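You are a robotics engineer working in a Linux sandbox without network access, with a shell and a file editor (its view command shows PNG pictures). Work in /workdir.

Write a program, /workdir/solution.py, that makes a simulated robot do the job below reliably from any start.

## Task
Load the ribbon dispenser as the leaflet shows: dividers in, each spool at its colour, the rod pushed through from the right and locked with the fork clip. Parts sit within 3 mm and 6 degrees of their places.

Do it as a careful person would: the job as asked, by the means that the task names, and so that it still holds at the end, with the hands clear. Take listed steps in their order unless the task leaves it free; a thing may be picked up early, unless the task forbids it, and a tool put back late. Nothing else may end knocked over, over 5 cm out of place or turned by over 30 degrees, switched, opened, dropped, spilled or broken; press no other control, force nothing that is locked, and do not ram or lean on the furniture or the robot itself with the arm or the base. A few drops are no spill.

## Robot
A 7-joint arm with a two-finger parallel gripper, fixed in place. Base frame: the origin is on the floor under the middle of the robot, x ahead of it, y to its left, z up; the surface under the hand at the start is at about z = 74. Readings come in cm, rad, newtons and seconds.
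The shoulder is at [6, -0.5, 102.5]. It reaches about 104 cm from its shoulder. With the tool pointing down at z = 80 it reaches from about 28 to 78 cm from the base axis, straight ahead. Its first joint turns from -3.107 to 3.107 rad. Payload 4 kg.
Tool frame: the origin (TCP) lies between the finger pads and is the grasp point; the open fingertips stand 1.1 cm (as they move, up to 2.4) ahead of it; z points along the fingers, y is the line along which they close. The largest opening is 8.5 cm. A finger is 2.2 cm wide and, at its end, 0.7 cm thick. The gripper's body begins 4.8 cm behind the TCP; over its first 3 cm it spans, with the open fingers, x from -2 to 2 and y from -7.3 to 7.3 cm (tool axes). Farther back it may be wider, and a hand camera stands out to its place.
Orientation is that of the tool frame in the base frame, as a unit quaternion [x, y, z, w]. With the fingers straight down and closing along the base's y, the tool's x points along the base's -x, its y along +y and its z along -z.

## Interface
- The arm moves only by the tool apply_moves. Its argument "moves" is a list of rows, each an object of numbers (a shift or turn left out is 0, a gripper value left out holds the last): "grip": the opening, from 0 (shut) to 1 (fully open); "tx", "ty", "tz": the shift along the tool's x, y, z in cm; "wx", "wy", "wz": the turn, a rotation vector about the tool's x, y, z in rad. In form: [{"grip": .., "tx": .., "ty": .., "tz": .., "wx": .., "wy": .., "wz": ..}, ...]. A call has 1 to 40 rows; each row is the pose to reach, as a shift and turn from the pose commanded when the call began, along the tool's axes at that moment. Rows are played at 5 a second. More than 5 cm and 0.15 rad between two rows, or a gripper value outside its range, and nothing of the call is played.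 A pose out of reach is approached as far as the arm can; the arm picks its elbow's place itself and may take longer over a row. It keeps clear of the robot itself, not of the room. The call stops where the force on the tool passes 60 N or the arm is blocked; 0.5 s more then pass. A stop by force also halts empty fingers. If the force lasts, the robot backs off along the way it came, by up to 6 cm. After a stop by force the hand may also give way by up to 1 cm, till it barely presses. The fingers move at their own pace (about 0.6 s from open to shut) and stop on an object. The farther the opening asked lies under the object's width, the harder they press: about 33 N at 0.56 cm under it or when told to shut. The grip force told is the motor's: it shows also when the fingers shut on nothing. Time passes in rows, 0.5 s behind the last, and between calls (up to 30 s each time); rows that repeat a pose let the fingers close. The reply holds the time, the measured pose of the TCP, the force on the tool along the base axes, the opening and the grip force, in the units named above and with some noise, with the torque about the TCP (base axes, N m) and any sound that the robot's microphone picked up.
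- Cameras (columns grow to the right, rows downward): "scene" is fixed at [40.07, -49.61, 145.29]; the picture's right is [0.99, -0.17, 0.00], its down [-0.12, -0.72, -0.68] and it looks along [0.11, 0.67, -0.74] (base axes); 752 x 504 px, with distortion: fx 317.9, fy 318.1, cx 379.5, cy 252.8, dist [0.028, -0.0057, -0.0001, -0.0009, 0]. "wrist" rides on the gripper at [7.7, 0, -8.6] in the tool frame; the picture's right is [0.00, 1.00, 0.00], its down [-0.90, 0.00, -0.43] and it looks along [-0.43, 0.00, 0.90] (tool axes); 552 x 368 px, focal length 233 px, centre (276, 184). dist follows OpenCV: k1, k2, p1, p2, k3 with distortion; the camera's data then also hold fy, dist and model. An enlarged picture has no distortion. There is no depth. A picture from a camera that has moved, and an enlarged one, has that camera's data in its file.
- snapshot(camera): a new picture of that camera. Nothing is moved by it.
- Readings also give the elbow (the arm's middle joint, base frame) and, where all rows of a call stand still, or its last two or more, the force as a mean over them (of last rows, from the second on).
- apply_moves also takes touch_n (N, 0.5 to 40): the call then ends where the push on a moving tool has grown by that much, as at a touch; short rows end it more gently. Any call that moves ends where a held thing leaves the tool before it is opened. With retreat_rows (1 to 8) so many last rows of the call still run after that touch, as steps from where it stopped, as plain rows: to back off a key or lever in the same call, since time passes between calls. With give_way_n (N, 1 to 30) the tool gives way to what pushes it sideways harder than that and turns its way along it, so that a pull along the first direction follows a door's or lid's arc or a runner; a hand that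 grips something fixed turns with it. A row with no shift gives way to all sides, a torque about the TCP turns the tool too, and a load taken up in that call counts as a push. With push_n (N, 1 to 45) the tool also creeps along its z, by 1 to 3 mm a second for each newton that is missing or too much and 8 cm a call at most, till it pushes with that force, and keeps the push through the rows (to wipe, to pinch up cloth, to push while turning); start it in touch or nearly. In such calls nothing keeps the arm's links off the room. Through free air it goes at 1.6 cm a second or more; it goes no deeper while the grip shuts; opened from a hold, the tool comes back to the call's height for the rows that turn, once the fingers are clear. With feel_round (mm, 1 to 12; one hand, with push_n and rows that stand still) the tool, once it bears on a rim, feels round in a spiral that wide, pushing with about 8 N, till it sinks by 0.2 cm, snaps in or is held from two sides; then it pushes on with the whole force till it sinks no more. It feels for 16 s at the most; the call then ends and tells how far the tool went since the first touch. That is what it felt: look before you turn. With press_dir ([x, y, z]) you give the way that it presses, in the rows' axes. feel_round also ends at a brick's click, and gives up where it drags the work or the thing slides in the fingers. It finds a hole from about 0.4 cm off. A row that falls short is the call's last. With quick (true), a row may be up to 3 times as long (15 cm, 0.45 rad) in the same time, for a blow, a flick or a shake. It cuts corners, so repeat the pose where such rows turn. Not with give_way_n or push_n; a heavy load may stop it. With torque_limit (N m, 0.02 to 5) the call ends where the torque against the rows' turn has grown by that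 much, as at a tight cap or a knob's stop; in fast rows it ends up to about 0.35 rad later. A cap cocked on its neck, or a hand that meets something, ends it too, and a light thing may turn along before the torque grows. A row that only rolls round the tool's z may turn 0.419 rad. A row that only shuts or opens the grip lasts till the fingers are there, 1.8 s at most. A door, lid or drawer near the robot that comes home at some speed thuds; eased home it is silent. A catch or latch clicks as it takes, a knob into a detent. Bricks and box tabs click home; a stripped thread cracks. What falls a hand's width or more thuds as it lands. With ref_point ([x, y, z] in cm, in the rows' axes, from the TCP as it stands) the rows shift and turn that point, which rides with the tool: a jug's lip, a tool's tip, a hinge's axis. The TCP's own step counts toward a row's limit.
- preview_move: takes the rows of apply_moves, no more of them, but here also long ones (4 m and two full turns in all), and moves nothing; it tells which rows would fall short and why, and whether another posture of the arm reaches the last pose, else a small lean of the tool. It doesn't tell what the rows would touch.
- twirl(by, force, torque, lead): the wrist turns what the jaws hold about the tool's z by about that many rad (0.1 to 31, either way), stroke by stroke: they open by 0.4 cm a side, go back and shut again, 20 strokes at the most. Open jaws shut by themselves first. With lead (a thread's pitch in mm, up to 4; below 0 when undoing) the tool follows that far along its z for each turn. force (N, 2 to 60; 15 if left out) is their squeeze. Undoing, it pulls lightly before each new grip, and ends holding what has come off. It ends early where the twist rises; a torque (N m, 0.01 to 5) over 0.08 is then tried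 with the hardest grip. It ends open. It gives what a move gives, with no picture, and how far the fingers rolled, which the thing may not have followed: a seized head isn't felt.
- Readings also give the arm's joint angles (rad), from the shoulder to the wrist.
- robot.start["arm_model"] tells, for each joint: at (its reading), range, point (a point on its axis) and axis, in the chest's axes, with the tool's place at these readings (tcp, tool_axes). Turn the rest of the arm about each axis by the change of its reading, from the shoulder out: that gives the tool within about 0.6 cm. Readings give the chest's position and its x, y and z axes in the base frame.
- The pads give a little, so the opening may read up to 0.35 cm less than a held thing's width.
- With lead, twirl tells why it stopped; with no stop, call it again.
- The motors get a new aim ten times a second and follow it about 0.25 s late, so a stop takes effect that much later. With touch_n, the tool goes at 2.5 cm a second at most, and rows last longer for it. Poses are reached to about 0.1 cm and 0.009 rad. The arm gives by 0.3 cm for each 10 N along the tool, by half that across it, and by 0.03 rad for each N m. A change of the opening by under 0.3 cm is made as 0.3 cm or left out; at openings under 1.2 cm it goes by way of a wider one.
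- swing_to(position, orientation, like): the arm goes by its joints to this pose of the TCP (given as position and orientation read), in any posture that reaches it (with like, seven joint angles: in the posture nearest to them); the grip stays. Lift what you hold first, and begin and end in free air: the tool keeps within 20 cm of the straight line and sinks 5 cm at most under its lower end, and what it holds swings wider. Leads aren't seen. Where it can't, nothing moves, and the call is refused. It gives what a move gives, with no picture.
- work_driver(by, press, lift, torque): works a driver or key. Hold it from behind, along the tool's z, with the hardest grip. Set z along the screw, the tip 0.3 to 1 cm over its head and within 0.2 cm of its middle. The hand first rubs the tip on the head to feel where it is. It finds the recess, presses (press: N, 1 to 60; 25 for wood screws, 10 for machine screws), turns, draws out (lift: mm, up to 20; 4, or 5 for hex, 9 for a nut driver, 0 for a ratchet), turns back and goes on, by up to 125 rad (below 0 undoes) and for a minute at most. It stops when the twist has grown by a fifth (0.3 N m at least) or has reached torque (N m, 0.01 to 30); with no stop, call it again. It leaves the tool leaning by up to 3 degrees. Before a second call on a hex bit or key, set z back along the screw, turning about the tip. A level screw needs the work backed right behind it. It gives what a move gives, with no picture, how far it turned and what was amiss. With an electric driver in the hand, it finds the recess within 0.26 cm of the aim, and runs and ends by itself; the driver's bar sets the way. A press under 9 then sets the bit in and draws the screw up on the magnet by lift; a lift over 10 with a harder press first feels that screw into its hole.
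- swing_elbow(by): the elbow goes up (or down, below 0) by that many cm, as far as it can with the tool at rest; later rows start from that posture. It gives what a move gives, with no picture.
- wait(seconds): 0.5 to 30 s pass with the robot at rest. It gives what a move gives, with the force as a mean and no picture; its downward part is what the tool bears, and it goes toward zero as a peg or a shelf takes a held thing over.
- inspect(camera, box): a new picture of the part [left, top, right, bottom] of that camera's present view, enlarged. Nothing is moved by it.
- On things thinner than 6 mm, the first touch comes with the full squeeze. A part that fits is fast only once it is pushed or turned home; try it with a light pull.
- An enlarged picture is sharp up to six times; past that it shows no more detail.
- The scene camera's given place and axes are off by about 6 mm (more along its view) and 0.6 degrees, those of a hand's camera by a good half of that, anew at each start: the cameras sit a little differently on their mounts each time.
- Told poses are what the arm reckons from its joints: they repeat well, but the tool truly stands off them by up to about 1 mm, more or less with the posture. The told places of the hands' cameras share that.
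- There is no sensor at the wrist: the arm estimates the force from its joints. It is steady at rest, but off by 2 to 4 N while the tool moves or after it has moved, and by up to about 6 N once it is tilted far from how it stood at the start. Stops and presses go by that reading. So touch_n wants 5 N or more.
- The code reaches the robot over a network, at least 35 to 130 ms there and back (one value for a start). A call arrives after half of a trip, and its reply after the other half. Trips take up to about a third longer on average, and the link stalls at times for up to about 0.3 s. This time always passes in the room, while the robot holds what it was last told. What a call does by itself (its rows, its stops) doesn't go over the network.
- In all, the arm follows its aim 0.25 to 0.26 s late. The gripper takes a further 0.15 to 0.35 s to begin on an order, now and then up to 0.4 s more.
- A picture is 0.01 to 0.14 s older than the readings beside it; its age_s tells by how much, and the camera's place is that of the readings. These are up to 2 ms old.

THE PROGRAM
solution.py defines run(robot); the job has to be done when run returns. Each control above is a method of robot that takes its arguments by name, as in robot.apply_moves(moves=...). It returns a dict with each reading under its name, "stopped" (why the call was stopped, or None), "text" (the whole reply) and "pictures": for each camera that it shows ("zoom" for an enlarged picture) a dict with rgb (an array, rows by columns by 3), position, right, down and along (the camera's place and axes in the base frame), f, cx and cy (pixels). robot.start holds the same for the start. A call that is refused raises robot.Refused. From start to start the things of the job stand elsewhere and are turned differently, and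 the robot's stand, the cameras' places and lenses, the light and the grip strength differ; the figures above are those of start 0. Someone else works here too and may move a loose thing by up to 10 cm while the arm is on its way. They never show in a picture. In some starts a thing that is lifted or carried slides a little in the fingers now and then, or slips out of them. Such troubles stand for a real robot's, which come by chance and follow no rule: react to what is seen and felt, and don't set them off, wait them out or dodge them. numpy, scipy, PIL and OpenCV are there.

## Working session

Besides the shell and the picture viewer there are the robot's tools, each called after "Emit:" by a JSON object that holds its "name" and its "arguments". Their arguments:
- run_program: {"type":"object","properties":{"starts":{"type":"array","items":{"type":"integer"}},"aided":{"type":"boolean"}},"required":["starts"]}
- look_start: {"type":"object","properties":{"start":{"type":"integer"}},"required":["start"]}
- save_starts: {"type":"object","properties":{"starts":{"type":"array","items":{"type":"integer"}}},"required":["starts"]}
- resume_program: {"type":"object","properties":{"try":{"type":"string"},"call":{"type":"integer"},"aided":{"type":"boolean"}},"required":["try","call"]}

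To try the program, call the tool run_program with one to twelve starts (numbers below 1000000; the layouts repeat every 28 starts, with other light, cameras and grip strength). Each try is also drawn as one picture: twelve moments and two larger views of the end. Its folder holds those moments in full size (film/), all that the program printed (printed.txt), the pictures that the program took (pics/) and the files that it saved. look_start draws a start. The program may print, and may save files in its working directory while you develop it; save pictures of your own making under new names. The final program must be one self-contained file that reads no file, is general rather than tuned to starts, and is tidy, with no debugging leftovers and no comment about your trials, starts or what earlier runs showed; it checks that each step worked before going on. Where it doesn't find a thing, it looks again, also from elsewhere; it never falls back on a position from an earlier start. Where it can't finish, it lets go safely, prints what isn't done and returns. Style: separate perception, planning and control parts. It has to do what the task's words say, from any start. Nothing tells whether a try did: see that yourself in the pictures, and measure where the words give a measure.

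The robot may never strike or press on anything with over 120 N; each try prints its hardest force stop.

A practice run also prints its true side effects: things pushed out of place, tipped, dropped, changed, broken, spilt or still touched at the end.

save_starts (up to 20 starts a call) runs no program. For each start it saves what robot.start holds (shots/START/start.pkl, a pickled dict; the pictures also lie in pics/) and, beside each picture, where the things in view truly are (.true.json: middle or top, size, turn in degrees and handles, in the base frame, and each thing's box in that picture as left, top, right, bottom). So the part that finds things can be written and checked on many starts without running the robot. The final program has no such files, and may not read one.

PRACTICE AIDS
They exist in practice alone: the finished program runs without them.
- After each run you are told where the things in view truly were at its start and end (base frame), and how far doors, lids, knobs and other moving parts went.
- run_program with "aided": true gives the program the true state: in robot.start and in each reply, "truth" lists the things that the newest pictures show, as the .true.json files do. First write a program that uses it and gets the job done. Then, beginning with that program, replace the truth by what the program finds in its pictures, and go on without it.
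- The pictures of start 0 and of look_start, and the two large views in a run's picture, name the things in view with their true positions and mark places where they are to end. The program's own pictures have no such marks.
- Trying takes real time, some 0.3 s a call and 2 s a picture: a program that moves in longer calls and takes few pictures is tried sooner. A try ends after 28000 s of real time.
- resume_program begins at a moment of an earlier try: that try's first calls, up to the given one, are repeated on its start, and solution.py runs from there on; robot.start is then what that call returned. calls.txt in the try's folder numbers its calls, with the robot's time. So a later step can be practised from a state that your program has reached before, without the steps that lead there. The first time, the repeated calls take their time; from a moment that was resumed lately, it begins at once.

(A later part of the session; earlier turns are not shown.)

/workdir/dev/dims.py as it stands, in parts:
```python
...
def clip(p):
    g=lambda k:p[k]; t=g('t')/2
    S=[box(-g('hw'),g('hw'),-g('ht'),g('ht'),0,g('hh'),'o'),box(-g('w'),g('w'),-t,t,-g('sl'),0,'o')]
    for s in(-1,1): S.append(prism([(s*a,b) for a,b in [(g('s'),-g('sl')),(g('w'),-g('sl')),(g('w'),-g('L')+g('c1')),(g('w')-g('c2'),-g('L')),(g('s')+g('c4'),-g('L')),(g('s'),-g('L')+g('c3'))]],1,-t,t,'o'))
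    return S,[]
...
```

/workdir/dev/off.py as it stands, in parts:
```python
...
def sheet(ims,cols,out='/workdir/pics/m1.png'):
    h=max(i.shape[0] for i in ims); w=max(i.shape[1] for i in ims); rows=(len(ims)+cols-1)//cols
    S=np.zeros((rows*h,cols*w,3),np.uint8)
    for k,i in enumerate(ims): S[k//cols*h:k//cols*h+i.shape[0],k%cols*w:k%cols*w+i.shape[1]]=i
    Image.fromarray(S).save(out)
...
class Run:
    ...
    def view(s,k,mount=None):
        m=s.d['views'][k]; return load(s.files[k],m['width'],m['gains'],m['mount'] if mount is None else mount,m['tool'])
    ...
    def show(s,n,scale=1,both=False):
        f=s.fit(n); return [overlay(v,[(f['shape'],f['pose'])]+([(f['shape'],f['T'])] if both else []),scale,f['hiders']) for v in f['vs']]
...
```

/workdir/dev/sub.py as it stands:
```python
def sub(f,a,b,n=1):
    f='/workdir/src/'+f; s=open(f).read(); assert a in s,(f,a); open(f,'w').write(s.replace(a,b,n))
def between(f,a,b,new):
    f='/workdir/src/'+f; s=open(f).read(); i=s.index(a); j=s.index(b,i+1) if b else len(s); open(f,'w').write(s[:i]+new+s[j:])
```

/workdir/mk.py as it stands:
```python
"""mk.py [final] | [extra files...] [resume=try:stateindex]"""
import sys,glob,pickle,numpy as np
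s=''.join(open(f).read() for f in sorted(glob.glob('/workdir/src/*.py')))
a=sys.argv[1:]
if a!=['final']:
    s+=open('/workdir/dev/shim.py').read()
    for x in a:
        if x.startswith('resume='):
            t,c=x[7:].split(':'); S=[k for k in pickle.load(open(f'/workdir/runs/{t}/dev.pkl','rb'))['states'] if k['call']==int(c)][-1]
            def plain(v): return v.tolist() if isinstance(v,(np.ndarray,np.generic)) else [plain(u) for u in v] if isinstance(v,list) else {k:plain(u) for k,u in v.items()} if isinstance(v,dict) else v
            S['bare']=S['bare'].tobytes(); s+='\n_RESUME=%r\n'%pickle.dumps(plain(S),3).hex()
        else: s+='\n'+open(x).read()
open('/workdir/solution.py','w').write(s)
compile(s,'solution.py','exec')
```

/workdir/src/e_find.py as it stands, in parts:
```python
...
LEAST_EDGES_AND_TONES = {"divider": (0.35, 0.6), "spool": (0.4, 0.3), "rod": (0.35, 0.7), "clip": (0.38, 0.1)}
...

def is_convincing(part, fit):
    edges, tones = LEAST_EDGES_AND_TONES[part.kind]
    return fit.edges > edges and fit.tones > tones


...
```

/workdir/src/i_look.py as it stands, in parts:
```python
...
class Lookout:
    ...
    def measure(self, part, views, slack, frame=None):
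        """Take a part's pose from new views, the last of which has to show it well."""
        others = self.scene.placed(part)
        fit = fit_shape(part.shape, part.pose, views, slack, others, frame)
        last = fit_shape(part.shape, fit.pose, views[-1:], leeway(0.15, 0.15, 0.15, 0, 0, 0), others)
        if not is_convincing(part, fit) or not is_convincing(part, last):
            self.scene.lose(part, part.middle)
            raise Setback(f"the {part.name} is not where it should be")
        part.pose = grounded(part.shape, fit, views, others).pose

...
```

View /workdir/runs/021_start50/film.png

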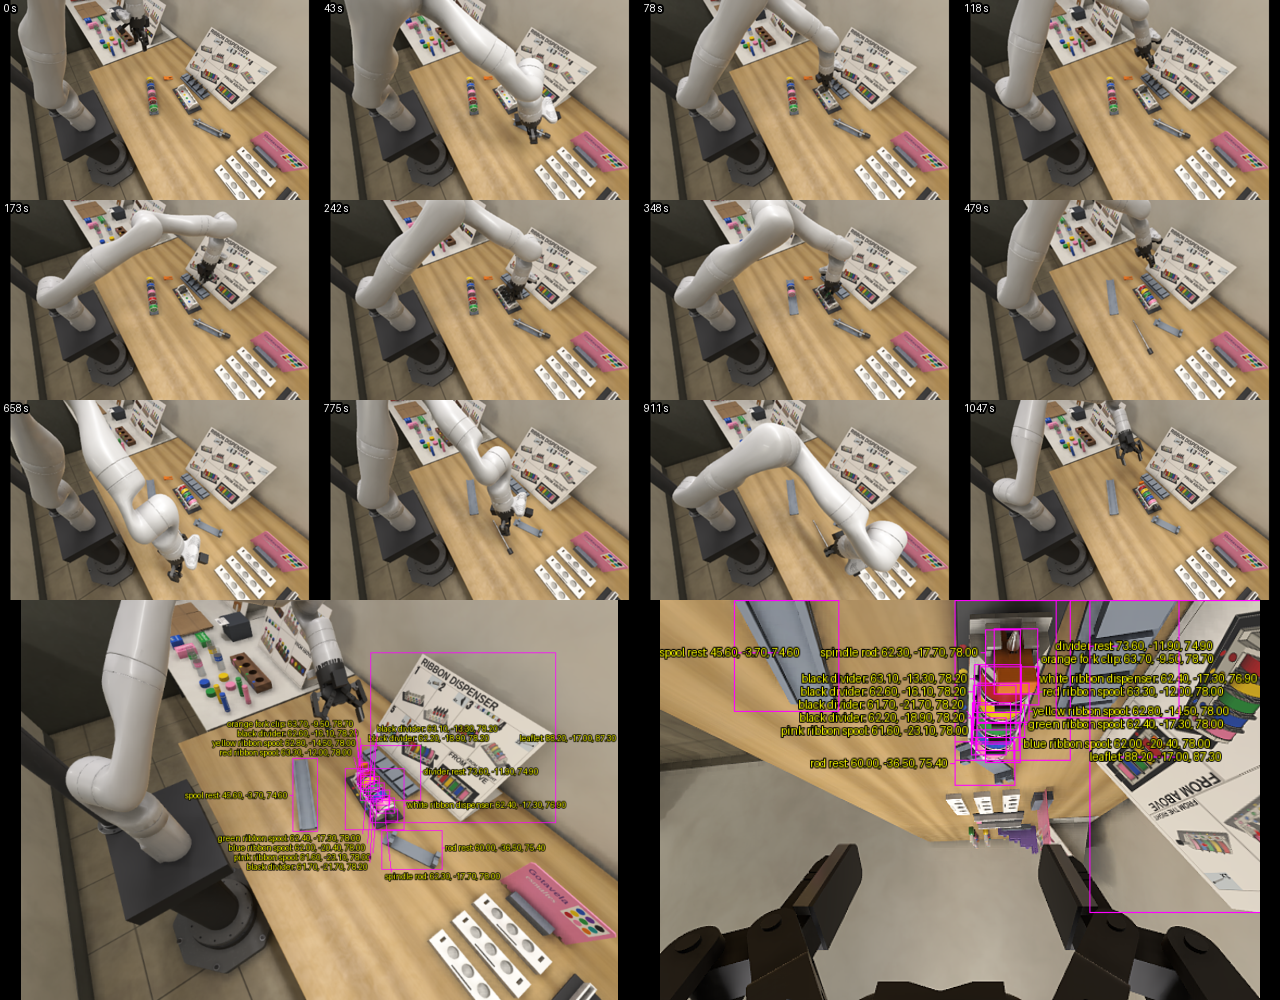

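```bash
cd /workdir; cat > /tmp/a.py <<'E'
exec(open('/workdir/dev/off.py').read())
R=Run('021_start50')
raw=lambda k:np.clip(R.view(k).image*255,0,255).astype(np.uint8)
sheet([raw(106),R.show(284)[0],raw(21),R.show(81)[0],raw(20),R.show(78)[1]],2)
E
python3 /tmp/a.py; sed -n 36,75p runs/021_start50/log.txt | cut -c1-150
```

```text
   glide @43 touch off [ 0.09 -0.02  2.27] F [0.7, -0.4, 0.2] 
   glide @44 touch off [ 0.1  -0.02  2.27] F [-0.1, 0.0, -0.9] 
   glide @46 touch off [0.03 0.03 2.3 ] F [0.3, 0.0, 1.2] 
   glide @48 touch off [0.02 0.02 2.3 ] F [0.9, 0.5, -0.5] 
   glide @50 touch off [0.08 0.02 2.33] F [1.0, 0.2, 1.1] 
   glide @52 touch off [0.07 0.03 2.32] F [-1.1, 0.7, 0.9] 
   glide @54 touch off [0.05 0.03 2.28] F [0.4, 1.7, -0.2] 
   glide @56 touch off [-0.03  0.01  2.22] F [-0.3, 0.2, 0.3] 
put @57 t87 divider
   fit#78 measure_held divider [19, 20] d [-0.03 -0.02 -0.05 | 0.2 -0.1 0.6] e0.59 t0.92 s0.87
   fit#79 measure_fixture dispenser [19, 20] d [-0.00 0.00 0.01 | -0.0 0.0 -0.0] e0.66 t0.73 s0.88
   glide @63 touch off [-0.04  0.05  0.95] F [0.5, -0.6, 0.5] 
let_go @63 t94 lean 8 left [0.03 0.00 0.12 | -0.1 0.1 0.1]
   fit#80 measure_fixture dispenser [21] d [0.01 0.00 -0.01 | 0.0 0.0 -0.1] e0.75 t0.79 s0.78
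   fit#81 measure divider [21] d [-0.09 0.09 0.81 | -0.2 -0.6 4.2] e0.40 t0.91 s0.98
   fit#82 measure divider [21] d [-0.01 -0.00 0.03 | 0.0 -0.0 -0.0] e0.40 t0.90 s0.98
SETBACK @67 the divider is not in its seat
take_stock @68 t99 
   find_fixture dispenser #86 [62.43 -17.67 74.02 | 0.0 0.0 -8.2] e0.74 t0.67 s1.00
   find_fixture rack #90 [73.52 -11.99 74.03 | 0.0 0.0 0.3] e0.62 t0.85 s0.70
   find_fixture spool_rest #94 [45.58 -3.81 74.01 | 0.0 0.0 155.3] e0.54 t0.48 s0.71
   find_fixture rod_rest #98 [59.58 -38.12 74.01 | 0.0 0.0 27.7] e0.67 t0.92 s0.69
   fit#99 look_over dispenser [24, 25] d [-0.08 0.05 -0.08 | 0.0 0.0 0.0] e0.74 t0.71 s1.00
   find_seated divider #100 [62.86 -13.79 75.76 | -6.2 -1.9 -5.9] e0.32 t0.82 s0.97
   find_seated divider #101 [62.86 -13.79 75.76 | -6.2 -1.9 -5.9] e0.32 t0.82 s0.97
   find_seated divider #102 [62.86 -13.79 75.76 | -6.2 -1.9 -5.9] e0.32 t0.82 s0.97
   find_seated divider #103 [62.86 -13.79 75.76 | -6.2 -1.9 -5.9] e0.32 t0.82 s0.97
   fit#104 look_over dispenser [24, 25] d [-0.00 0.00 -0.06 | 0.0 0.0 -0.0] e0.74 t0.71 s1.00
   find_seated divider #105 [62.86 -13.48 76.14 | -0.3 -1.8 -5.9] e0.31 t0.87 s0.98
   find_seated divider #106 [62.86 -13.48 76.14 | -0.3 -1.8 -5.9] e0.31 t0.87 s0.98
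   find_seated divider #107 [62.86 -13.48 76.14 | -0.3 -1.8 -5.9] e0.31 t0.87 s0.98
   find_seated divider #108 [62.86 -13.48 76.14 | -0.3 -1.8 -5.9] e0.31 t0.87 s0.98
   fit#109 look_over rack [26, 27] d [0.04 0.02 -0.11 | 0.0 0.0 -0.2] e0.62 t0.91 s1.00
   find_seated divider #113 [73.57 -16.49 74.58 | -0.4 0.5 0.1] e0.68 t0.99 s0.86
   find_seated divider #117 [73.52 -7.48 74.56 | 0.2 0.1 -0.0] e0.68 t0.97 s0.89
   find_seated divider #121 [73.55 -11.98 74.56 | -0.1 0.1 -0.0] e0.65 t0.97 s0.87
   find_seated divider #125 [74.16 -2.99 73.95 | 3.6 2.8 -1.0] e0.26 t0.49 s0.71
   fit#126 look_over rack [26, 27] d [0.00 0.01 -0.09 | 0.0 0.0 0.0] e0.65 t0.98 s0.84
   find_seated divider #130 [73.66 -20.82 74.10 | -1.8 1.0 -0.0] e0.27 t0.48 s0.66
   fit#131 look_over spool_rest [28, 29] d [0.10 -0.06 0.01 | 0.0 0.0 -0.1] e0.43 t0.46 s1.00
```

View /workdir/pics/m1.png

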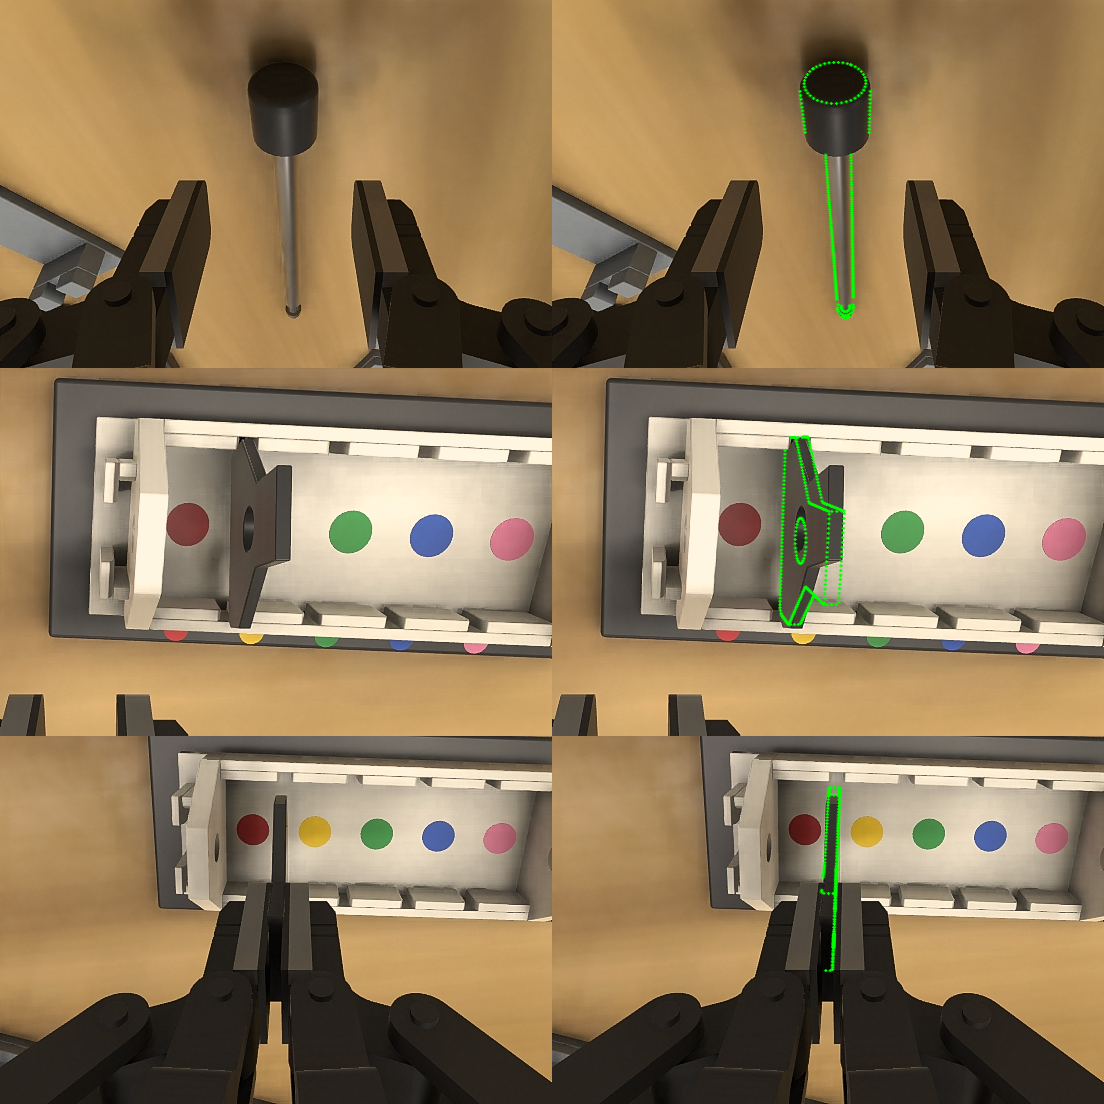

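```bash
cd /workdir; sed -n 24,36p runs/021_start50/log.txt | cut -c1-150; echo ...; sed -n 76,125p runs/021_start50/log.txt | grep -v find_seated | cut -c1-150
```

```text
   fit#62 look_over rod_rest [9, 10] d [-0.00 0.00 -0.10 | 0.0 0.0 0.0] e0.66 t0.95 s0.71
   find_loose clip #69 [61.45 3.85 74.43 | 53.1 -82.1 -89.2] e0.57 t0.99 s1.00
pick @27 t49 divider
   fit#71 measure divider [13, 14] d [-0.05 0.03 -0.01 | 0.4 -0.3 -0.1] e0.65 t0.98 s0.87
   fit#72 measure divider [14] d [0.05 0.01 0.02 | 0.0 -0.0 0.0] e0.72 t0.97 s0.84
   plan w0.4 o1.7 c0.2 tool [73.38 -21.00 79.9 lean 8 final True cpu 0.0
   fit#73 measure divider [13, 14, 15] d [0.00 -0.01 -0.01 | 0.0 -0.0 -0.0] e0.59 t0.98 s0.88
   fit#74 measure divider [15] d [0.01 -0.04 -0.01 | -0.0 -0.0 -0.0] e0.62 t0.99 s1.00
   fit#75 measure_held divider [16] d [-0.02 -0.05 0.05 | -0.9 0.1 0.3] e0.58 t0.98 s0.89
put @37 t62 divider
   fit#76 measure_held divider [17, 18] d [-0.02 -0.03 0.03 | 0.7 0.1 1.3] e0.63 t0.98 s1.00
   fit#77 measure_fixture dispenser [17, 18] d [-0.00 -0.02 -0.03 | -0.0 -0.0 0.0] e0.70 t0.69 s0.85
   glide @43 touch off [ 0.09 -0.02  2.27] F [0.7, -0.4, 0.2] 
...
   fit#152 look_over spool_rest [28, 29] d [0.00 0.00 0.01 | 0.0 0.0 0.0] e0.64 t0.97 s0.36
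   fit#153 look_over rod_rest [30, 31] d [-0.18 0.12 -0.04 | 0.0 0.0 -0.3] e0.41 t0.81 s1.00
   fit#157 look_over rod_rest [30, 31] d [0.00 -0.00 -0.04 | 0.0 0.0 -0.0] e0.42 t0.90 s0.71
   find_loose divider #164 [63.81 -10.86 80.13 | 99.2 2.9 5.9] e0.15 t0.57 s1.00
   find_loose divider #171 [62.61 -13.46 76.27 | 0.8 17.4 -7.0] e0.68 t0.98 s1.00
   find_loose clip #178 [61.47 3.86 74.42 | 53.5 -82.6 -89.4] e0.59 t0.99 s1.00
pick @96 t142 divider
   fit#180 measure divider [36, 37] d [0.02 0.04 -0.05 | -0.0 -0.4 0.3] e0.72 t0.99 s1.00
   fit#181 measure divider [37] d [-0.04 -0.02 0.04 | -0.0 -0.0 -0.0] e0.71 t0.99 s1.00
   plan w0.4 o1.7 c0.2 tool [64.03 -13.57 81.4 lean 9 final True cpu 0.0
   fit#182 measure divider [36, 37, 38] d [0.01 -0.02 0.00 | -0.0 0.0 -0.1] e0.73 t0.98 s1.00
   fit#183 measure divider [38] d [0.03 -0.02 0.06 | -0.0 -0.0 -0.0] e0.84 t0.93 s0.97
   fit#184 measure_held divider [39] d [0.03 -0.03 0.02 | 0.2 0.0 0.5] e0.82 t0.94 s0.93
put @106 t154 divider
   fit#185 measure_held divider [40, 41] d [0.01 -0.01 0.01 | -0.1 -0.2 0.1] e0.83 t0.97 s0.94
   fit#186 measure_fixture dispenser [40, 41] d [0.02 0.01 -0.05 | 0.0 0.0 0.0] e0.70 t0.70 s0.85
   glide @112 touch off [ 0.01 -0.07  2.25] F [0.3, 1.2, -0.2] 
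   glide @113 touch off [0.03 0.01 0.79] F [0.2, 0.3, -0.4] 
let_go @113 t163 lean 8 left [-0.08 -0.06 -0.01 | -0.1 0.2 -0.1]
   fit#187 measure_fixture dispenser [42] d [-0.04 0.01 0.00 | 0.0 0.0 -0.1] e0.78 t0.64 s0.60
   fit#188 measure divider [42] d [-0.08 0.08 0.13 | -0.9 -0.4 0.1] e0.51 t0.96 s0.96
   fit#189 measure divider [42] d [-0.00 0.01 0.01 | 0.0 0.0 0.0] e0.50 t0.96 s0.96
pick @117 t167 divider
   fit#190 measure divider [43, 44] d [-0.05 -0.01 0.00 | 0.5 -0.4 -0.2] e0.65 t0.98 s0.89
   fit#191 measure divider [44] d [-0.01 0.01 -0.03 | 0.0 0.0 -0.0] e0.74 t0.99 s0.88
   plan w0.4 o1.7 c0.0 tool [73.55 -16.48 79.9 lean 0 final True cpu 0.1
   fit#192 measure divider [43, 44, 45] d [-0.00 -0.01 0.00 | 0.0 0.0 0.1] e0.61 t0.97 s0.91
   fit#193 measure divider [45] d [0.06 -0.03 -0.05 | 0.0 -0.0 0.0] e0.67 t0.94 s1.00
   fit#194 measure_held divider [46] d [0.06 -0.02 0.04 | 0.5 -0.0 0.5] e0.73 t0.98 s0.91
put @128 t180 divider
   fit#195 measure_held divider [47, 48] d [0.01 -0.01 -0.01 | -0.0 0.1 0.3] e0.79 t0.98 s0.98
   fit#196 measure_fixture dispenser [47, 48] d [0.02 -0.00 0.01 | 0.0 0.0 0.1] e0.72 t0.56 s0.85
   glide @134 touch off [0.06 0.04 0.79] F [0.0, 1.2, 1.9] 
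let_go @134 t188 lean 1 left [-0.07 -0.03 0.02 | 0.1 0.1 -0.2]
   fit#197 measure_fixture dispenser [49] d [-0.03 0.00 -0.02 | 0.0 0.0 0.0] e0.77 t0.56 s0.65
   fit#198 measure divider [49] d [-0.08 0.04 0.09 | -0.0 -0.6 0.5] e0.57 t1.00 s0.97
   fit#199 measure divider [49] d [-0.01 0.01 0.03 | 0.0 -0.0 -0.0] e0.56 t1.00 s0.97
pick @138 t192 divider
   fit#200 measure divider [50, 51] d [0.01 0.02 -0.03 | -0.2 -0.1 -0.0] e0.63 t0.96 s0.87
   fit#201 measure divider [51] d [-0.01 -0.00 0.00 | -0.0 0.0 -0.0] e0.78 t0.96 s0.88
   plan w0.4 o1.7 c0.0 tool [73.54 -7.47 79.94 lean 0 final True cpu 0.0
   fit#202 measure divider [50, 51, 52] d [0.00 -0.00 0.00 | 0.0 0.0 0.1] e0.63 t0.95 s0.89
   fit#203 measure divider [52] d [0.06 -0.02 -0.01 | 0.0 -0.0 -0.0] e0.64 t0.96 s1.00
   fit#204 measure_held divider [53] d [0.06 -0.02 -0.00 | 0.6 0.2 0.3] e0.76 t0.99 s0.96
```

```bash
cd /workdir; cat > /tmp/e.py <<'E'
exec(open('dev/sub.py').read())
sub('e_find.py','''def is_convincing(part, fit):
    edges, tones = LEAST_EDGES_AND_TONES[part.kind]
    return fit.edges > edges and fit.tones > tones''','''def is_convincing(part, fit, strictness=1.0):
    edges, tones = LEAST_EDGES_AND_TONES[part.kind]
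    return fit.edges > strictness * edges and fit.tones > tones''')
sub('i_look.py','not is_convincing(part, last):','not is_convincing(part, last, 0.65):')
sub('i_look.py','the last of which has to show it well.','the last of which has to show it still there.')
E
python3 /tmp/e.py; python3 mk.py
```

```text
(no output)
```

Emit:
{"name": "run_program", "arguments": {"starts": [31,32,37,45,49,51,52,53]}}

```text
start 31: the program ran to its end; ended at 523 s after 356 calls; force stops 0; side effects: none; picture: runs/022_start31/film.png
truly, at the start (base frame, cm): white ribbon dispenser middle [59.9, -4.9, 76.9], turned -86.0 degrees; red ribbon spool middle [42.1, -4.4, 77.1], turned 157.0 degrees; yellow ribbon spool middle [48.4, 10.6, 77.1], turned 157.0 degrees; green ribbon spool middle [40.1, -9.4, 77.1], turned 157.0 degrees; blue ribbon spool middle [46.3, 5.6, 77.1], turned 157.0 degrees; pink ribbon spool middle [44.2, 0.6, 77.1], turned 157.0 degrees; black divider middle [73.5, 0.7, 77.3], turned -90.0 degrees; black divider middle [73.5, -3.8, 77.3], turned -90.0 degrees; black divider middle [73.5, -8.3, 77.3], turned -90.0 degrees; black divider middle [73.6, -12.8, 77.3], turned -90.0 degrees; orange fork clip middle [67.4, 17.8, 74.5], turned 167.0 degrees; spindle rod middle [61.0, -32.5, 76.5], turned -15.0 degrees; spool rest middle [44.2, 0.6, 74.6], turned -113.0 degrees; rod rest middle [61.3, -31.4, 75.4], turned -105.0 degrees; divider rest middle [73.5, -3.8, 74.9], turned -90.0 degrees; leaflet middle [88.2, -9.3, 87.3], turned -90.0 degrees
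truly, at the end (base frame, cm): white ribbon dispenser middle [59.9, -4.8, 76.9], turned -86.0 degrees; red ribbon spool middle [59.5, 0.5, 78.0], turned -176.0 degrees; yellow ribbon spool middle [59.8, -2.3, 78.0], turned -177.0 degrees; green ribbon spool middle [59.9, -5.0, 78.0], turned -176.0 degrees; blue ribbon spool middle [60.1, -7.9, 78.0], turned -176.0 degrees; pink ribbon spool middle [60.3, -10.7, 78.0], turned -177.0 degrees; black divider middle [60.1, -9.4, 78.2], turned -86.0 degrees; black divider middle [60.0, -6.5, 78.2], turned -86.0 degrees; black divider middle [59.7, -0.8, 78.2], turned -86.0 degrees; black divider middle [59.8, -3.7, 78.2], turned -86.0 degrees; orange fork clip middle [59.4, 2.9, 78.7], turned -86.0 degrees; spindle rod middle [59.9, -5.3, 78.0], turned 4.0 degrees; divider rest middle [73.5, -3.8, 74.9], turned -90.0 degrees; spool rest middle [44.2, 0.6, 74.6], turned -113.0 degrees; leaflet middle [88.2, -9.3, 87.3], turned -90.0 degrees
part slipped out of the fingers. | The dispenser is loaded and locked.

start 32: the program ran to its end; ended at 710 s after 447 calls; force stops 0; side effects: spool pink is still touched; picture: runs/022_start32/film.png
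truly, at the start (base frame, cm): white ribbon dispenser middle [59.8, -17.5, 76.9], turned -93.0 degrees; red ribbon spool middle [50.2, -4.2, 77.1], turned -177.0 degrees; yellow ribbon spool middle [49.3, 11.9, 77.1], turned -177.0 degrees; green ribbon spool middle [50.5, -9.6, 77.1], turned -177.0 degrees; blue ribbon spool middle [49.6, 6.5, 77.1], turned -177.0 degrees; pink ribbon spool middle [49.9, 1.2, 77.1], turned -177.0 degrees; black divider middle [73.6, -7.5, 77.3], turned -90.0 degrees; black divider middle [73.6, -12.0, 77.3], turned -90.0 degrees; black divider middle [73.6, -16.5, 77.3], turned -90.0 degrees; black divider middle [73.6, -21.0, 77.3], turned -90.0 degrees; orange fork clip middle [65.5, -0.8, 74.5], turned 115.0 degrees; spindle rod middle [48.0, -29.5, 76.5], turned -11.0 degrees; spool rest middle [49.9, 1.2, 74.6], turned -87.0 degrees; divider rest middle [73.6, -12.0, 74.9], turned -90.0 degrees; rod rest middle [48.2, -28.4, 75.4], turned -101.0 degrees
truly, at the end (base frame, cm): white ribbon dispenser middle [44.7, 14.1, 77.6], turned 134.0 degrees; green ribbon spool middle [41.1, 23.1, 76.6], turned 9.0 degrees; blue ribbon spool middle [35.7, 27.0, 75.1], turned 123.0 degrees; pink ribbon spool middle [15.1, -5.6, 75.1], turned -150.0 degrees; black divider middle [30.3, 12.9, 74.2], turned 0.0 degrees; black divider middle [37.4, 13.9, 74.2], turned -48.0 degrees; orange fork clip middle [65.5, -0.8, 74.5], turned 115.0 degrees; spindle rod middle [63.5, 45.5, 74.9], turned -103.0 degrees; spool rest middle [44.9, 2.4, 74.6], turned -87.0 degrees
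divider is not in its seat. | divider cannot be reached. | dispenser is not where it was.x8 | dispenser was not found.x17 | part slipped out of the fingers. | Not in place: rod, clip.

start 37: the program ran to its end; ended at 568 s after 367 calls; force stops 0; side effects: none; picture: runs/022_start37/film.png
truly, at the start (base frame, cm): white ribbon dispenser middle [61.4, -7.3, 76.9], turned -78.0 degrees; red ribbon spool middle [47.7, 0.1, 77.1], turned -163.0 degrees; yellow ribbon spool middle [43.1, 15.6, 77.1], turned -163.0 degrees; green ribbon spool middle [49.2, -5.1, 77.1], turned -163.0 degrees; blue ribbon spool middle [44.6, 10.4, 77.1], turned -163.0 degrees; pink ribbon spool middle [46.1, 5.2, 77.1], turned -163.0 degrees; black divider middle [73.6, 2.5, 77.3], turned -90.0 degrees; black divider middle [73.6, -2.0, 77.3], turned -90.0 degrees; black divider middle [73.6, -6.5, 77.3], turned -90.0 degrees; black divider middle [73.6, -11.0, 77.3], turned -90.0 degrees; orange fork clip middle [67.3, 17.6, 74.5], turned -89.0 degrees; spindle rod middle [53.3, -30.5, 76.5], turned -27.0 degrees; rod rest middle [53.8, -29.5, 75.4], turned -117.0 degrees; spool rest middle [46.1, 5.2, 74.6], turned -73.0 degrees
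truly, at the end (base frame, cm): white ribbon dispenser middle [61.3, -7.1, 76.9], turned -78.0 degrees; red ribbon spool middle [60.3, -1.8, 78.0], turned -169.0 degrees; yellow ribbon spool middle [60.9, -4.4, 78.0], turned -168.0 degrees; green ribbon spool middle [61.4, -7.2, 78.0], turned -168.0 degrees; blue ribbon spool middle [62.1, -10.1, 78.0], turned -168.0 degrees; pink ribbon spool middle [62.6, -12.8, 78.0], turned -169.0 degrees; black divider middle [61.1, -5.9, 78.2], turned -79.0 degrees; black divider middle [62.3, -11.5, 78.2], turned -78.0 degrees; black divider middle [61.7, -8.7, 78.2], turned -79.0 degrees; black divider middle [60.6, -3.2, 78.2], turned -78.0 degrees; orange fork clip middle [59.8, 0.4, 78.7], turned -78.0 degrees; spindle rod middle [61.5, -7.6, 78.0], turned 12.0 degrees; divider rest middle [73.6, -2.0, 74.9], turned -90.0 degrees; spool rest middle [46.1, 5.2, 74.6], turned -73.0 degrees; leaflet middle [88.2, -7.0, 87.3], turned -90.0 degrees; rod rest middle [53.8, -29.5, 75.4], turned -118.0 degrees
part slipped out of the fingers. | clip was not found.x2 | The dispenser is loaded and locked.

start 45: the program ran to its end; ended at 482 s after 327 calls; force stops 0; side effects: none; picture: runs/022_start45/film.png
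truly, at the start (base frame, cm): white ribbon dispenser middle [60.0, 13.2, 76.9], turned -94.0 degrees; red ribbon spool middle [47.9, 20.2, 77.1], turned -159.0 degrees; yellow ribbon spool middle [42.0, 35.3, 77.1], turned -159.0 degrees; green ribbon spool middle [49.8, 15.2, 77.1], turned -159.0 degrees; blue ribbon spool middle [44.0, 30.3, 77.1], turned -159.0 degrees; pink ribbon spool middle [45.9, 25.2, 77.1], turned -159.0 degrees; black divider middle [72.8, 16.0, 77.3], turned -94.0 degrees; black divider middle [72.4, 11.5, 77.3], turned -94.0 degrees; black divider middle [72.1, 7.0, 77.3], turned -94.0 degrees; black divider middle [71.8, 2.5, 77.3], turned -94.0 degrees; orange fork clip middle [62.7, 34.5, 74.5], turned -121.0 degrees; spindle rod middle [47.0, -2.9, 76.5], turned 7.0 degrees; rod rest middle [46.9, -1.8, 75.4], turned -83.0 degrees; white shelf bar middle [57.3, -33.8, 74.8], turned -90.0 degrees; white shelf bar middle [49.8, -33.8, 74.8], turned -90.0 degrees; pink header card middle [73.1, -33.8, 81.3], turned -90.0 degrees
truly, at the end (base frame, cm): white ribbon dispenser middle [60.0, 13.2, 76.9], turned -94.0 degrees; red ribbon spool middle [60.5, 18.7, 78.0], turned 176.0 degrees; yellow ribbon spool middle [60.3, 16.0, 78.0], turned 176.0 degrees; green ribbon spool middle [60.1, 13.2, 78.0], turned 176.0 degrees; blue ribbon spool middle [59.8, 10.1, 78.0], turned -4.0 degrees; pink ribbon spool middle [59.6, 7.2, 78.0], turned -4.0 degrees; black divider middle [59.8, 8.7, 78.2], turned -94.0 degrees; black divider middle [60.2, 14.5, 78.2], turned -94.0 degrees; black divider middle [60.4, 17.3, 78.2], turned -94.0 degrees; black divider middle [60.0, 11.6, 78.2], turned -94.0 degrees; orange fork clip middle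 [60.6, 20.9, 78.7], turned 86.0 degrees; spindle rod middle [60.0, 12.8, 78.0], turned -4.0 degrees; spool rest middle [45.9, 25.2, 74.6], turned -69.0 degrees; divider rest middle [72.4, 11.5, 74.9], turned -94.0 degrees; rod rest middle [46.9, -1.8, 75.4], turned -83.0 degrees; leaflet middle [88.8, 10.7, 87.3], turned -91.0 degrees
part slipped out of the fingers. | The dispenser is loaded and locked.

start 49: the program ran to its end; ended at 422 s after 265 calls; force stops 0; side effects: none; picture: runs/022_start49/film.png
truly, at the start (base frame, cm): white ribbon dispenser middle [61.6, -6.4, 76.9], turned 102.0 degrees; red ribbon spool middle [44.7, -5.2, 77.1], turned -178.0 degrees; yellow ribbon spool middle [44.2, 11.0, 77.1], turned -178.0 degrees; green ribbon spool middle [44.9, -10.6, 77.1], turned -178.0 degrees; blue ribbon spool middle [44.4, 5.6, 77.1], turned -178.0 degrees; pink ribbon spool middle [44.6, 0.2, 77.1], turned -178.0 degrees; black divider middle [73.6, 2.5, 77.3], turned -90.0 degrees; black divider middle [73.6, -2.0, 77.3], turned -90.0 degrees; black divider middle [73.6, -6.5, 77.3], turned -90.0 degrees; black divider middle [73.6, -11.0, 77.3], turned -90.0 degrees; orange fork clip middle [64.1, 9.0, 74.5], turned 153.0 degrees; spindle rod middle [54.7, -30.0, 76.5], turned -9.0 degrees; rod rest middle [54.9, -28.9, 75.4], turned -99.0 degrees; spool rest middle [44.6, 0.2, 74.6], turned -88.0 degrees; white shelf bar middle [49.8, -53.8, 74.8], turned -90.0 degrees; divider rest middle [73.6, -2.0, 74.9], turned -90.0 degrees
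truly, at the end (base frame, cm): white ribbon dispenser middle [61.6, -6.4, 76.9], turned 102.0 degrees; red ribbon spool middle [62.7, -11.7, 78.0], turned 12.0 degrees; yellow ribbon spool middle [62.2, -9.0, 78.0], turned 12.0 degrees; green ribbon spool middle [61.6, -6.1, 78.0], turned 12.0 degrees; blue ribbon spool middle [61.0, -3.5, 78.0], turned 12.0 degrees; pink ribbon spool middle [60.4, -0.5, 78.0], turned 12.0 degrees; black divider middle [61.8, -7.6, 78.2], turned -78.0 degrees; black divider middle [61.3, -4.8, 78.2], turned -78.0 degrees; black divider middle [62.5, -10.3, 78.2], turned -78.0 degrees; black divider middle [60.7, -2.0, 78.2], turned -78.0 degrees; orange fork clip middle [63.2, -14.0, 78.7], turned -78.0 degrees; spindle rod middle [61.5, -5.9, 78.0], turned -168.0 degrees; divider rest middle [73.6, -2.0, 74.9], turned -90.0 degrees; leaflet middle [88.2, -7.0, 87.3], turned -90.0 degrees; spool rest middle [44.6, 0.2, 74.6], turned -88.0 degrees; rod rest middle [54.9, -28.9, 75.4], turned -99.0 degrees
The dispenser is loaded and locked.

start 51: the program ran to its end; ended at 550 s after 363 calls; force stops 0; side effects: none; picture: runs/022_start51/film.png
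truly, at the start (base frame, cm): white ribbon dispenser middle [62.9, 16.7, 76.9], turned -85.0 degrees; red ribbon spool middle [44.3, 22.8, 77.1], turned 154.0 degrees; yellow ribbon spool middle [51.4, 37.3, 77.1], turned 154.0 degrees; green ribbon spool middle [41.9, 18.0, 77.1], turned 154.0 degrees; blue ribbon spool middle [49.0, 32.5, 77.1], turned 154.0 degrees; pink ribbon spool middle [46.7, 27.7, 77.1], turned 154.0 degrees; black divider middle [73.6, 22.5, 77.3], turned -90.0 degrees; black divider middle [73.6, 18.0, 77.3], turned -90.0 degrees; black divider middle [73.6, 13.5, 77.3], turned -90.0 degrees; black divider middle [73.6, 9.0, 77.3], turned -90.0 degrees; orange fork clip middle [63.1, 35.5, 74.5], turned -27.0 degrees; spindle rod middle [47.6, 1.8, 76.5], turned 12.0 degrees; white shelf bar middle [49.8, -33.8, 74.8], turned -90.0 degrees; rod rest middle [47.4, 2.9, 75.4], turned -78.0 degrees; white shelf bar middle [57.3, -33.8, 74.8], turned -90.0 degrees; pink header card middle [73.1, -33.8, 81.3], turned -90.0 degrees
truly, at the end (base frame, cm): white ribbon dispenser middle [62.9, 16.7, 76.9], turned -85.0 degrees; red ribbon spool middle [62.5, 22.2, 78.0], turned 5.0 degrees; yellow ribbon spool middle [62.7, 19.2, 78.0], turned -175.0 degrees; green ribbon spool middle [63.0, 16.5, 78.0], turned -175.0 degrees; blue ribbon spool middle [63.2, 13.5, 78.0], turned -175.0 degrees; pink ribbon spool middle [63.5, 10.8, 78.0], turned -175.0 degrees; black divider middle [63.1, 15.1, 78.2], turned -85.0 degrees; black divider middle [69.9, 20.3, 77.0], turned -84.0 degrees; black divider middle [62.6, 20.7, 78.2], turned -85.0 degrees; black divider middle [62.8, 17.9, 78.2], turned -85.0 degrees; orange fork clip middle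 [62.2, 24.4, 78.7], turned 95.0 degrees; spindle rod middle [62.9, 16.2, 78.0], turned 5.0 degrees; divider rest middle [73.6, 18.0, 74.9], turned -90.0 degrees; leaflet middle [88.7, 10.9, 87.3], turned -91.0 degrees; spool rest middle [46.7, 27.7, 74.6], turned -116.0 degrees; rod rest middle [47.4, 2.9, 75.4], turned -78.0 degrees
part slipped out of the fingers.x2 | The dispenser is loaded and locked.

start 52: the program ran to its end; ended at 464 s after 283 calls; force stops 0; side effects: none; picture: runs/022_start52/film.png
truly, at the start (base frame, cm): white ribbon dispenser middle [61.4, -2.4, 76.9], turned -98.0 degrees; red ribbon spool middle [45.7, 0.9, 77.1], turned -170.0 degrees; yellow ribbon spool middle [42.9, 16.8, 77.1], turned -170.0 degrees; green ribbon spool middle [46.7, -4.4, 77.1], turned -170.0 degrees; blue ribbon spool middle [43.8, 11.5, 77.1], turned -170.0 degrees; pink ribbon spool middle [44.8, 6.2, 77.1], turned -170.0 degrees; black divider middle [73.6, 2.5, 77.3], turned -90.0 degrees; black divider middle [73.6, -2.0, 77.3], turned -90.0 degrees; black divider middle [73.6, -6.5, 77.3], turned -90.0 degrees; black divider middle [73.6, -11.0, 77.3], turned -90.0 degrees; orange fork clip middle [64.3, 17.0, 74.5], turned 7.0 degrees; spindle rod middle [59.8, -32.9, 76.5], turned -23.0 degrees; spool rest middle [44.8, 6.2, 74.6], turned -80.0 degrees; divider rest middle [73.6, -2.0, 74.9], turned -90.0 degrees; rod rest middle [60.3, -32.0, 75.4], turned -113.0 degrees; leaflet middle [88.2, -7.0, 87.3], turned -90.0 degrees
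truly, at the end (base frame, cm): white ribbon dispenser middle [61.4, -2.3, 76.9], turned -98.0 degrees; red ribbon spool middle [62.2, 3.2, 78.0], turned 172.0 degrees; yellow ribbon spool middle [61.8, 0.3, 78.0], turned -8.0 degrees; green ribbon spool middle [61.4, -2.4, 78.0], turned -8.0 degrees; blue ribbon spool middle [61.0, -5.3, 78.0], turned -8.0 degrees; pink ribbon spool middle [60.6, -8.2, 78.0], turned -9.0 degrees; black divider middle [61.6, -1.1, 78.2], turned -98.0 degrees; black divider middle [61.2, -3.9, 78.2], turned -99.0 degrees; black divider middle [62.0, 1.7, 78.2], turned -98.0 degrees; black divider middle [60.8, -6.7, 78.2], turned -98.0 degrees; orange fork clip middle [62.6, 5.4, 78.7], turned -98.0 degrees; spindle rod middle [61.4, -2.8, 78.0], turned -8.0 degrees; spool rest middle [44.8, 6.2, 74.6], turned -80.0 degrees; divider rest middle [73.6, -2.0, 74.9], turned -90.0 degrees; leaflet middle [88.2, -7.0, 87.3], turned -90.0 degrees
The dispenser is loaded and locked.

start 53: the program ran to its end; ended at 389 s after 265 calls; force stops 0; side effects: none; picture: runs/022_start53/film.png
truly, at the start (base frame, cm): white ribbon dispenser middle [59.5, 12.8, 76.9], turned 93.0 degrees; red ribbon spool middle [43.6, 16.4, 77.1], turned 162.0 degrees; yellow ribbon spool middle [48.6, 31.9, 77.1], turned 162.0 degrees; green ribbon spool middle [42.0, 11.3, 77.1], turned 162.0 degrees; blue ribbon spool middle [46.9, 26.7, 77.1], turned 162.0 degrees; pink ribbon spool middle [45.3, 21.6, 77.1], turned 162.0 degrees; black divider middle [70.7, 18.9, 77.3], turned -88.0 degrees; black divider middle [70.9, 14.4, 77.3], turned -88.0 degrees; black divider middle [71.1, 9.9, 77.3], turned -88.0 degrees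; black divider middle [71.3, 5.4, 77.3], turned -88.0 degrees; orange fork clip middle [69.1, 36.0, 74.5], turned -102.0 degrees; spindle rod middle [49.8, -9.3, 76.5], turned 7.0 degrees; spool rest middle [45.3, 21.6, 74.6], turned -108.0 degrees
truly, at the end (base frame, cm): white ribbon dispenser middle [59.5, 12.7, 76.9], turned 93.0 degrees; red ribbon spool middle [59.7, 7.1, 78.0], turned 3.0 degrees; yellow ribbon spool middle [59.5, 9.9, 78.0], turned -177.0 degrees; green ribbon spool middle [59.4, 12.7, 78.0], turned -177.0 degrees; blue ribbon spool middle [59.4, 15.6, 78.0], turned -177.0 degrees; pink ribbon spool middle [59.2, 18.5, 78.0], turned -177.0 degrees; black divider middle [59.5, 14.3, 78.2], turned -87.0 degrees; black divider middle [59.3, 17.2, 78.2], turned -87.0 degrees; black divider middle [59.7, 8.6, 78.2], turned -87.0 degrees; black divider middle [59.6, 11.4, 78.2], turned -87.0 degrees; orange fork clip middle [59.9, 5.0, 78.7], turned 94.0 degrees; spindle rod middle [59.5, 13.1, 78.0], turned 3.0 degrees; divider rest middle [70.9, 14.4, 74.9], turned -88.0 degrees; rod rest middle [49.7, -8.2, 75.4], turned -83.0 degrees; leaflet middle [88.2, 13.0, 87.3], turned -90.0 degrees; spool rest middle [45.3, 21.6, 74.6], turned -108.0 degrees
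The dispenser is loaded and locked.
```

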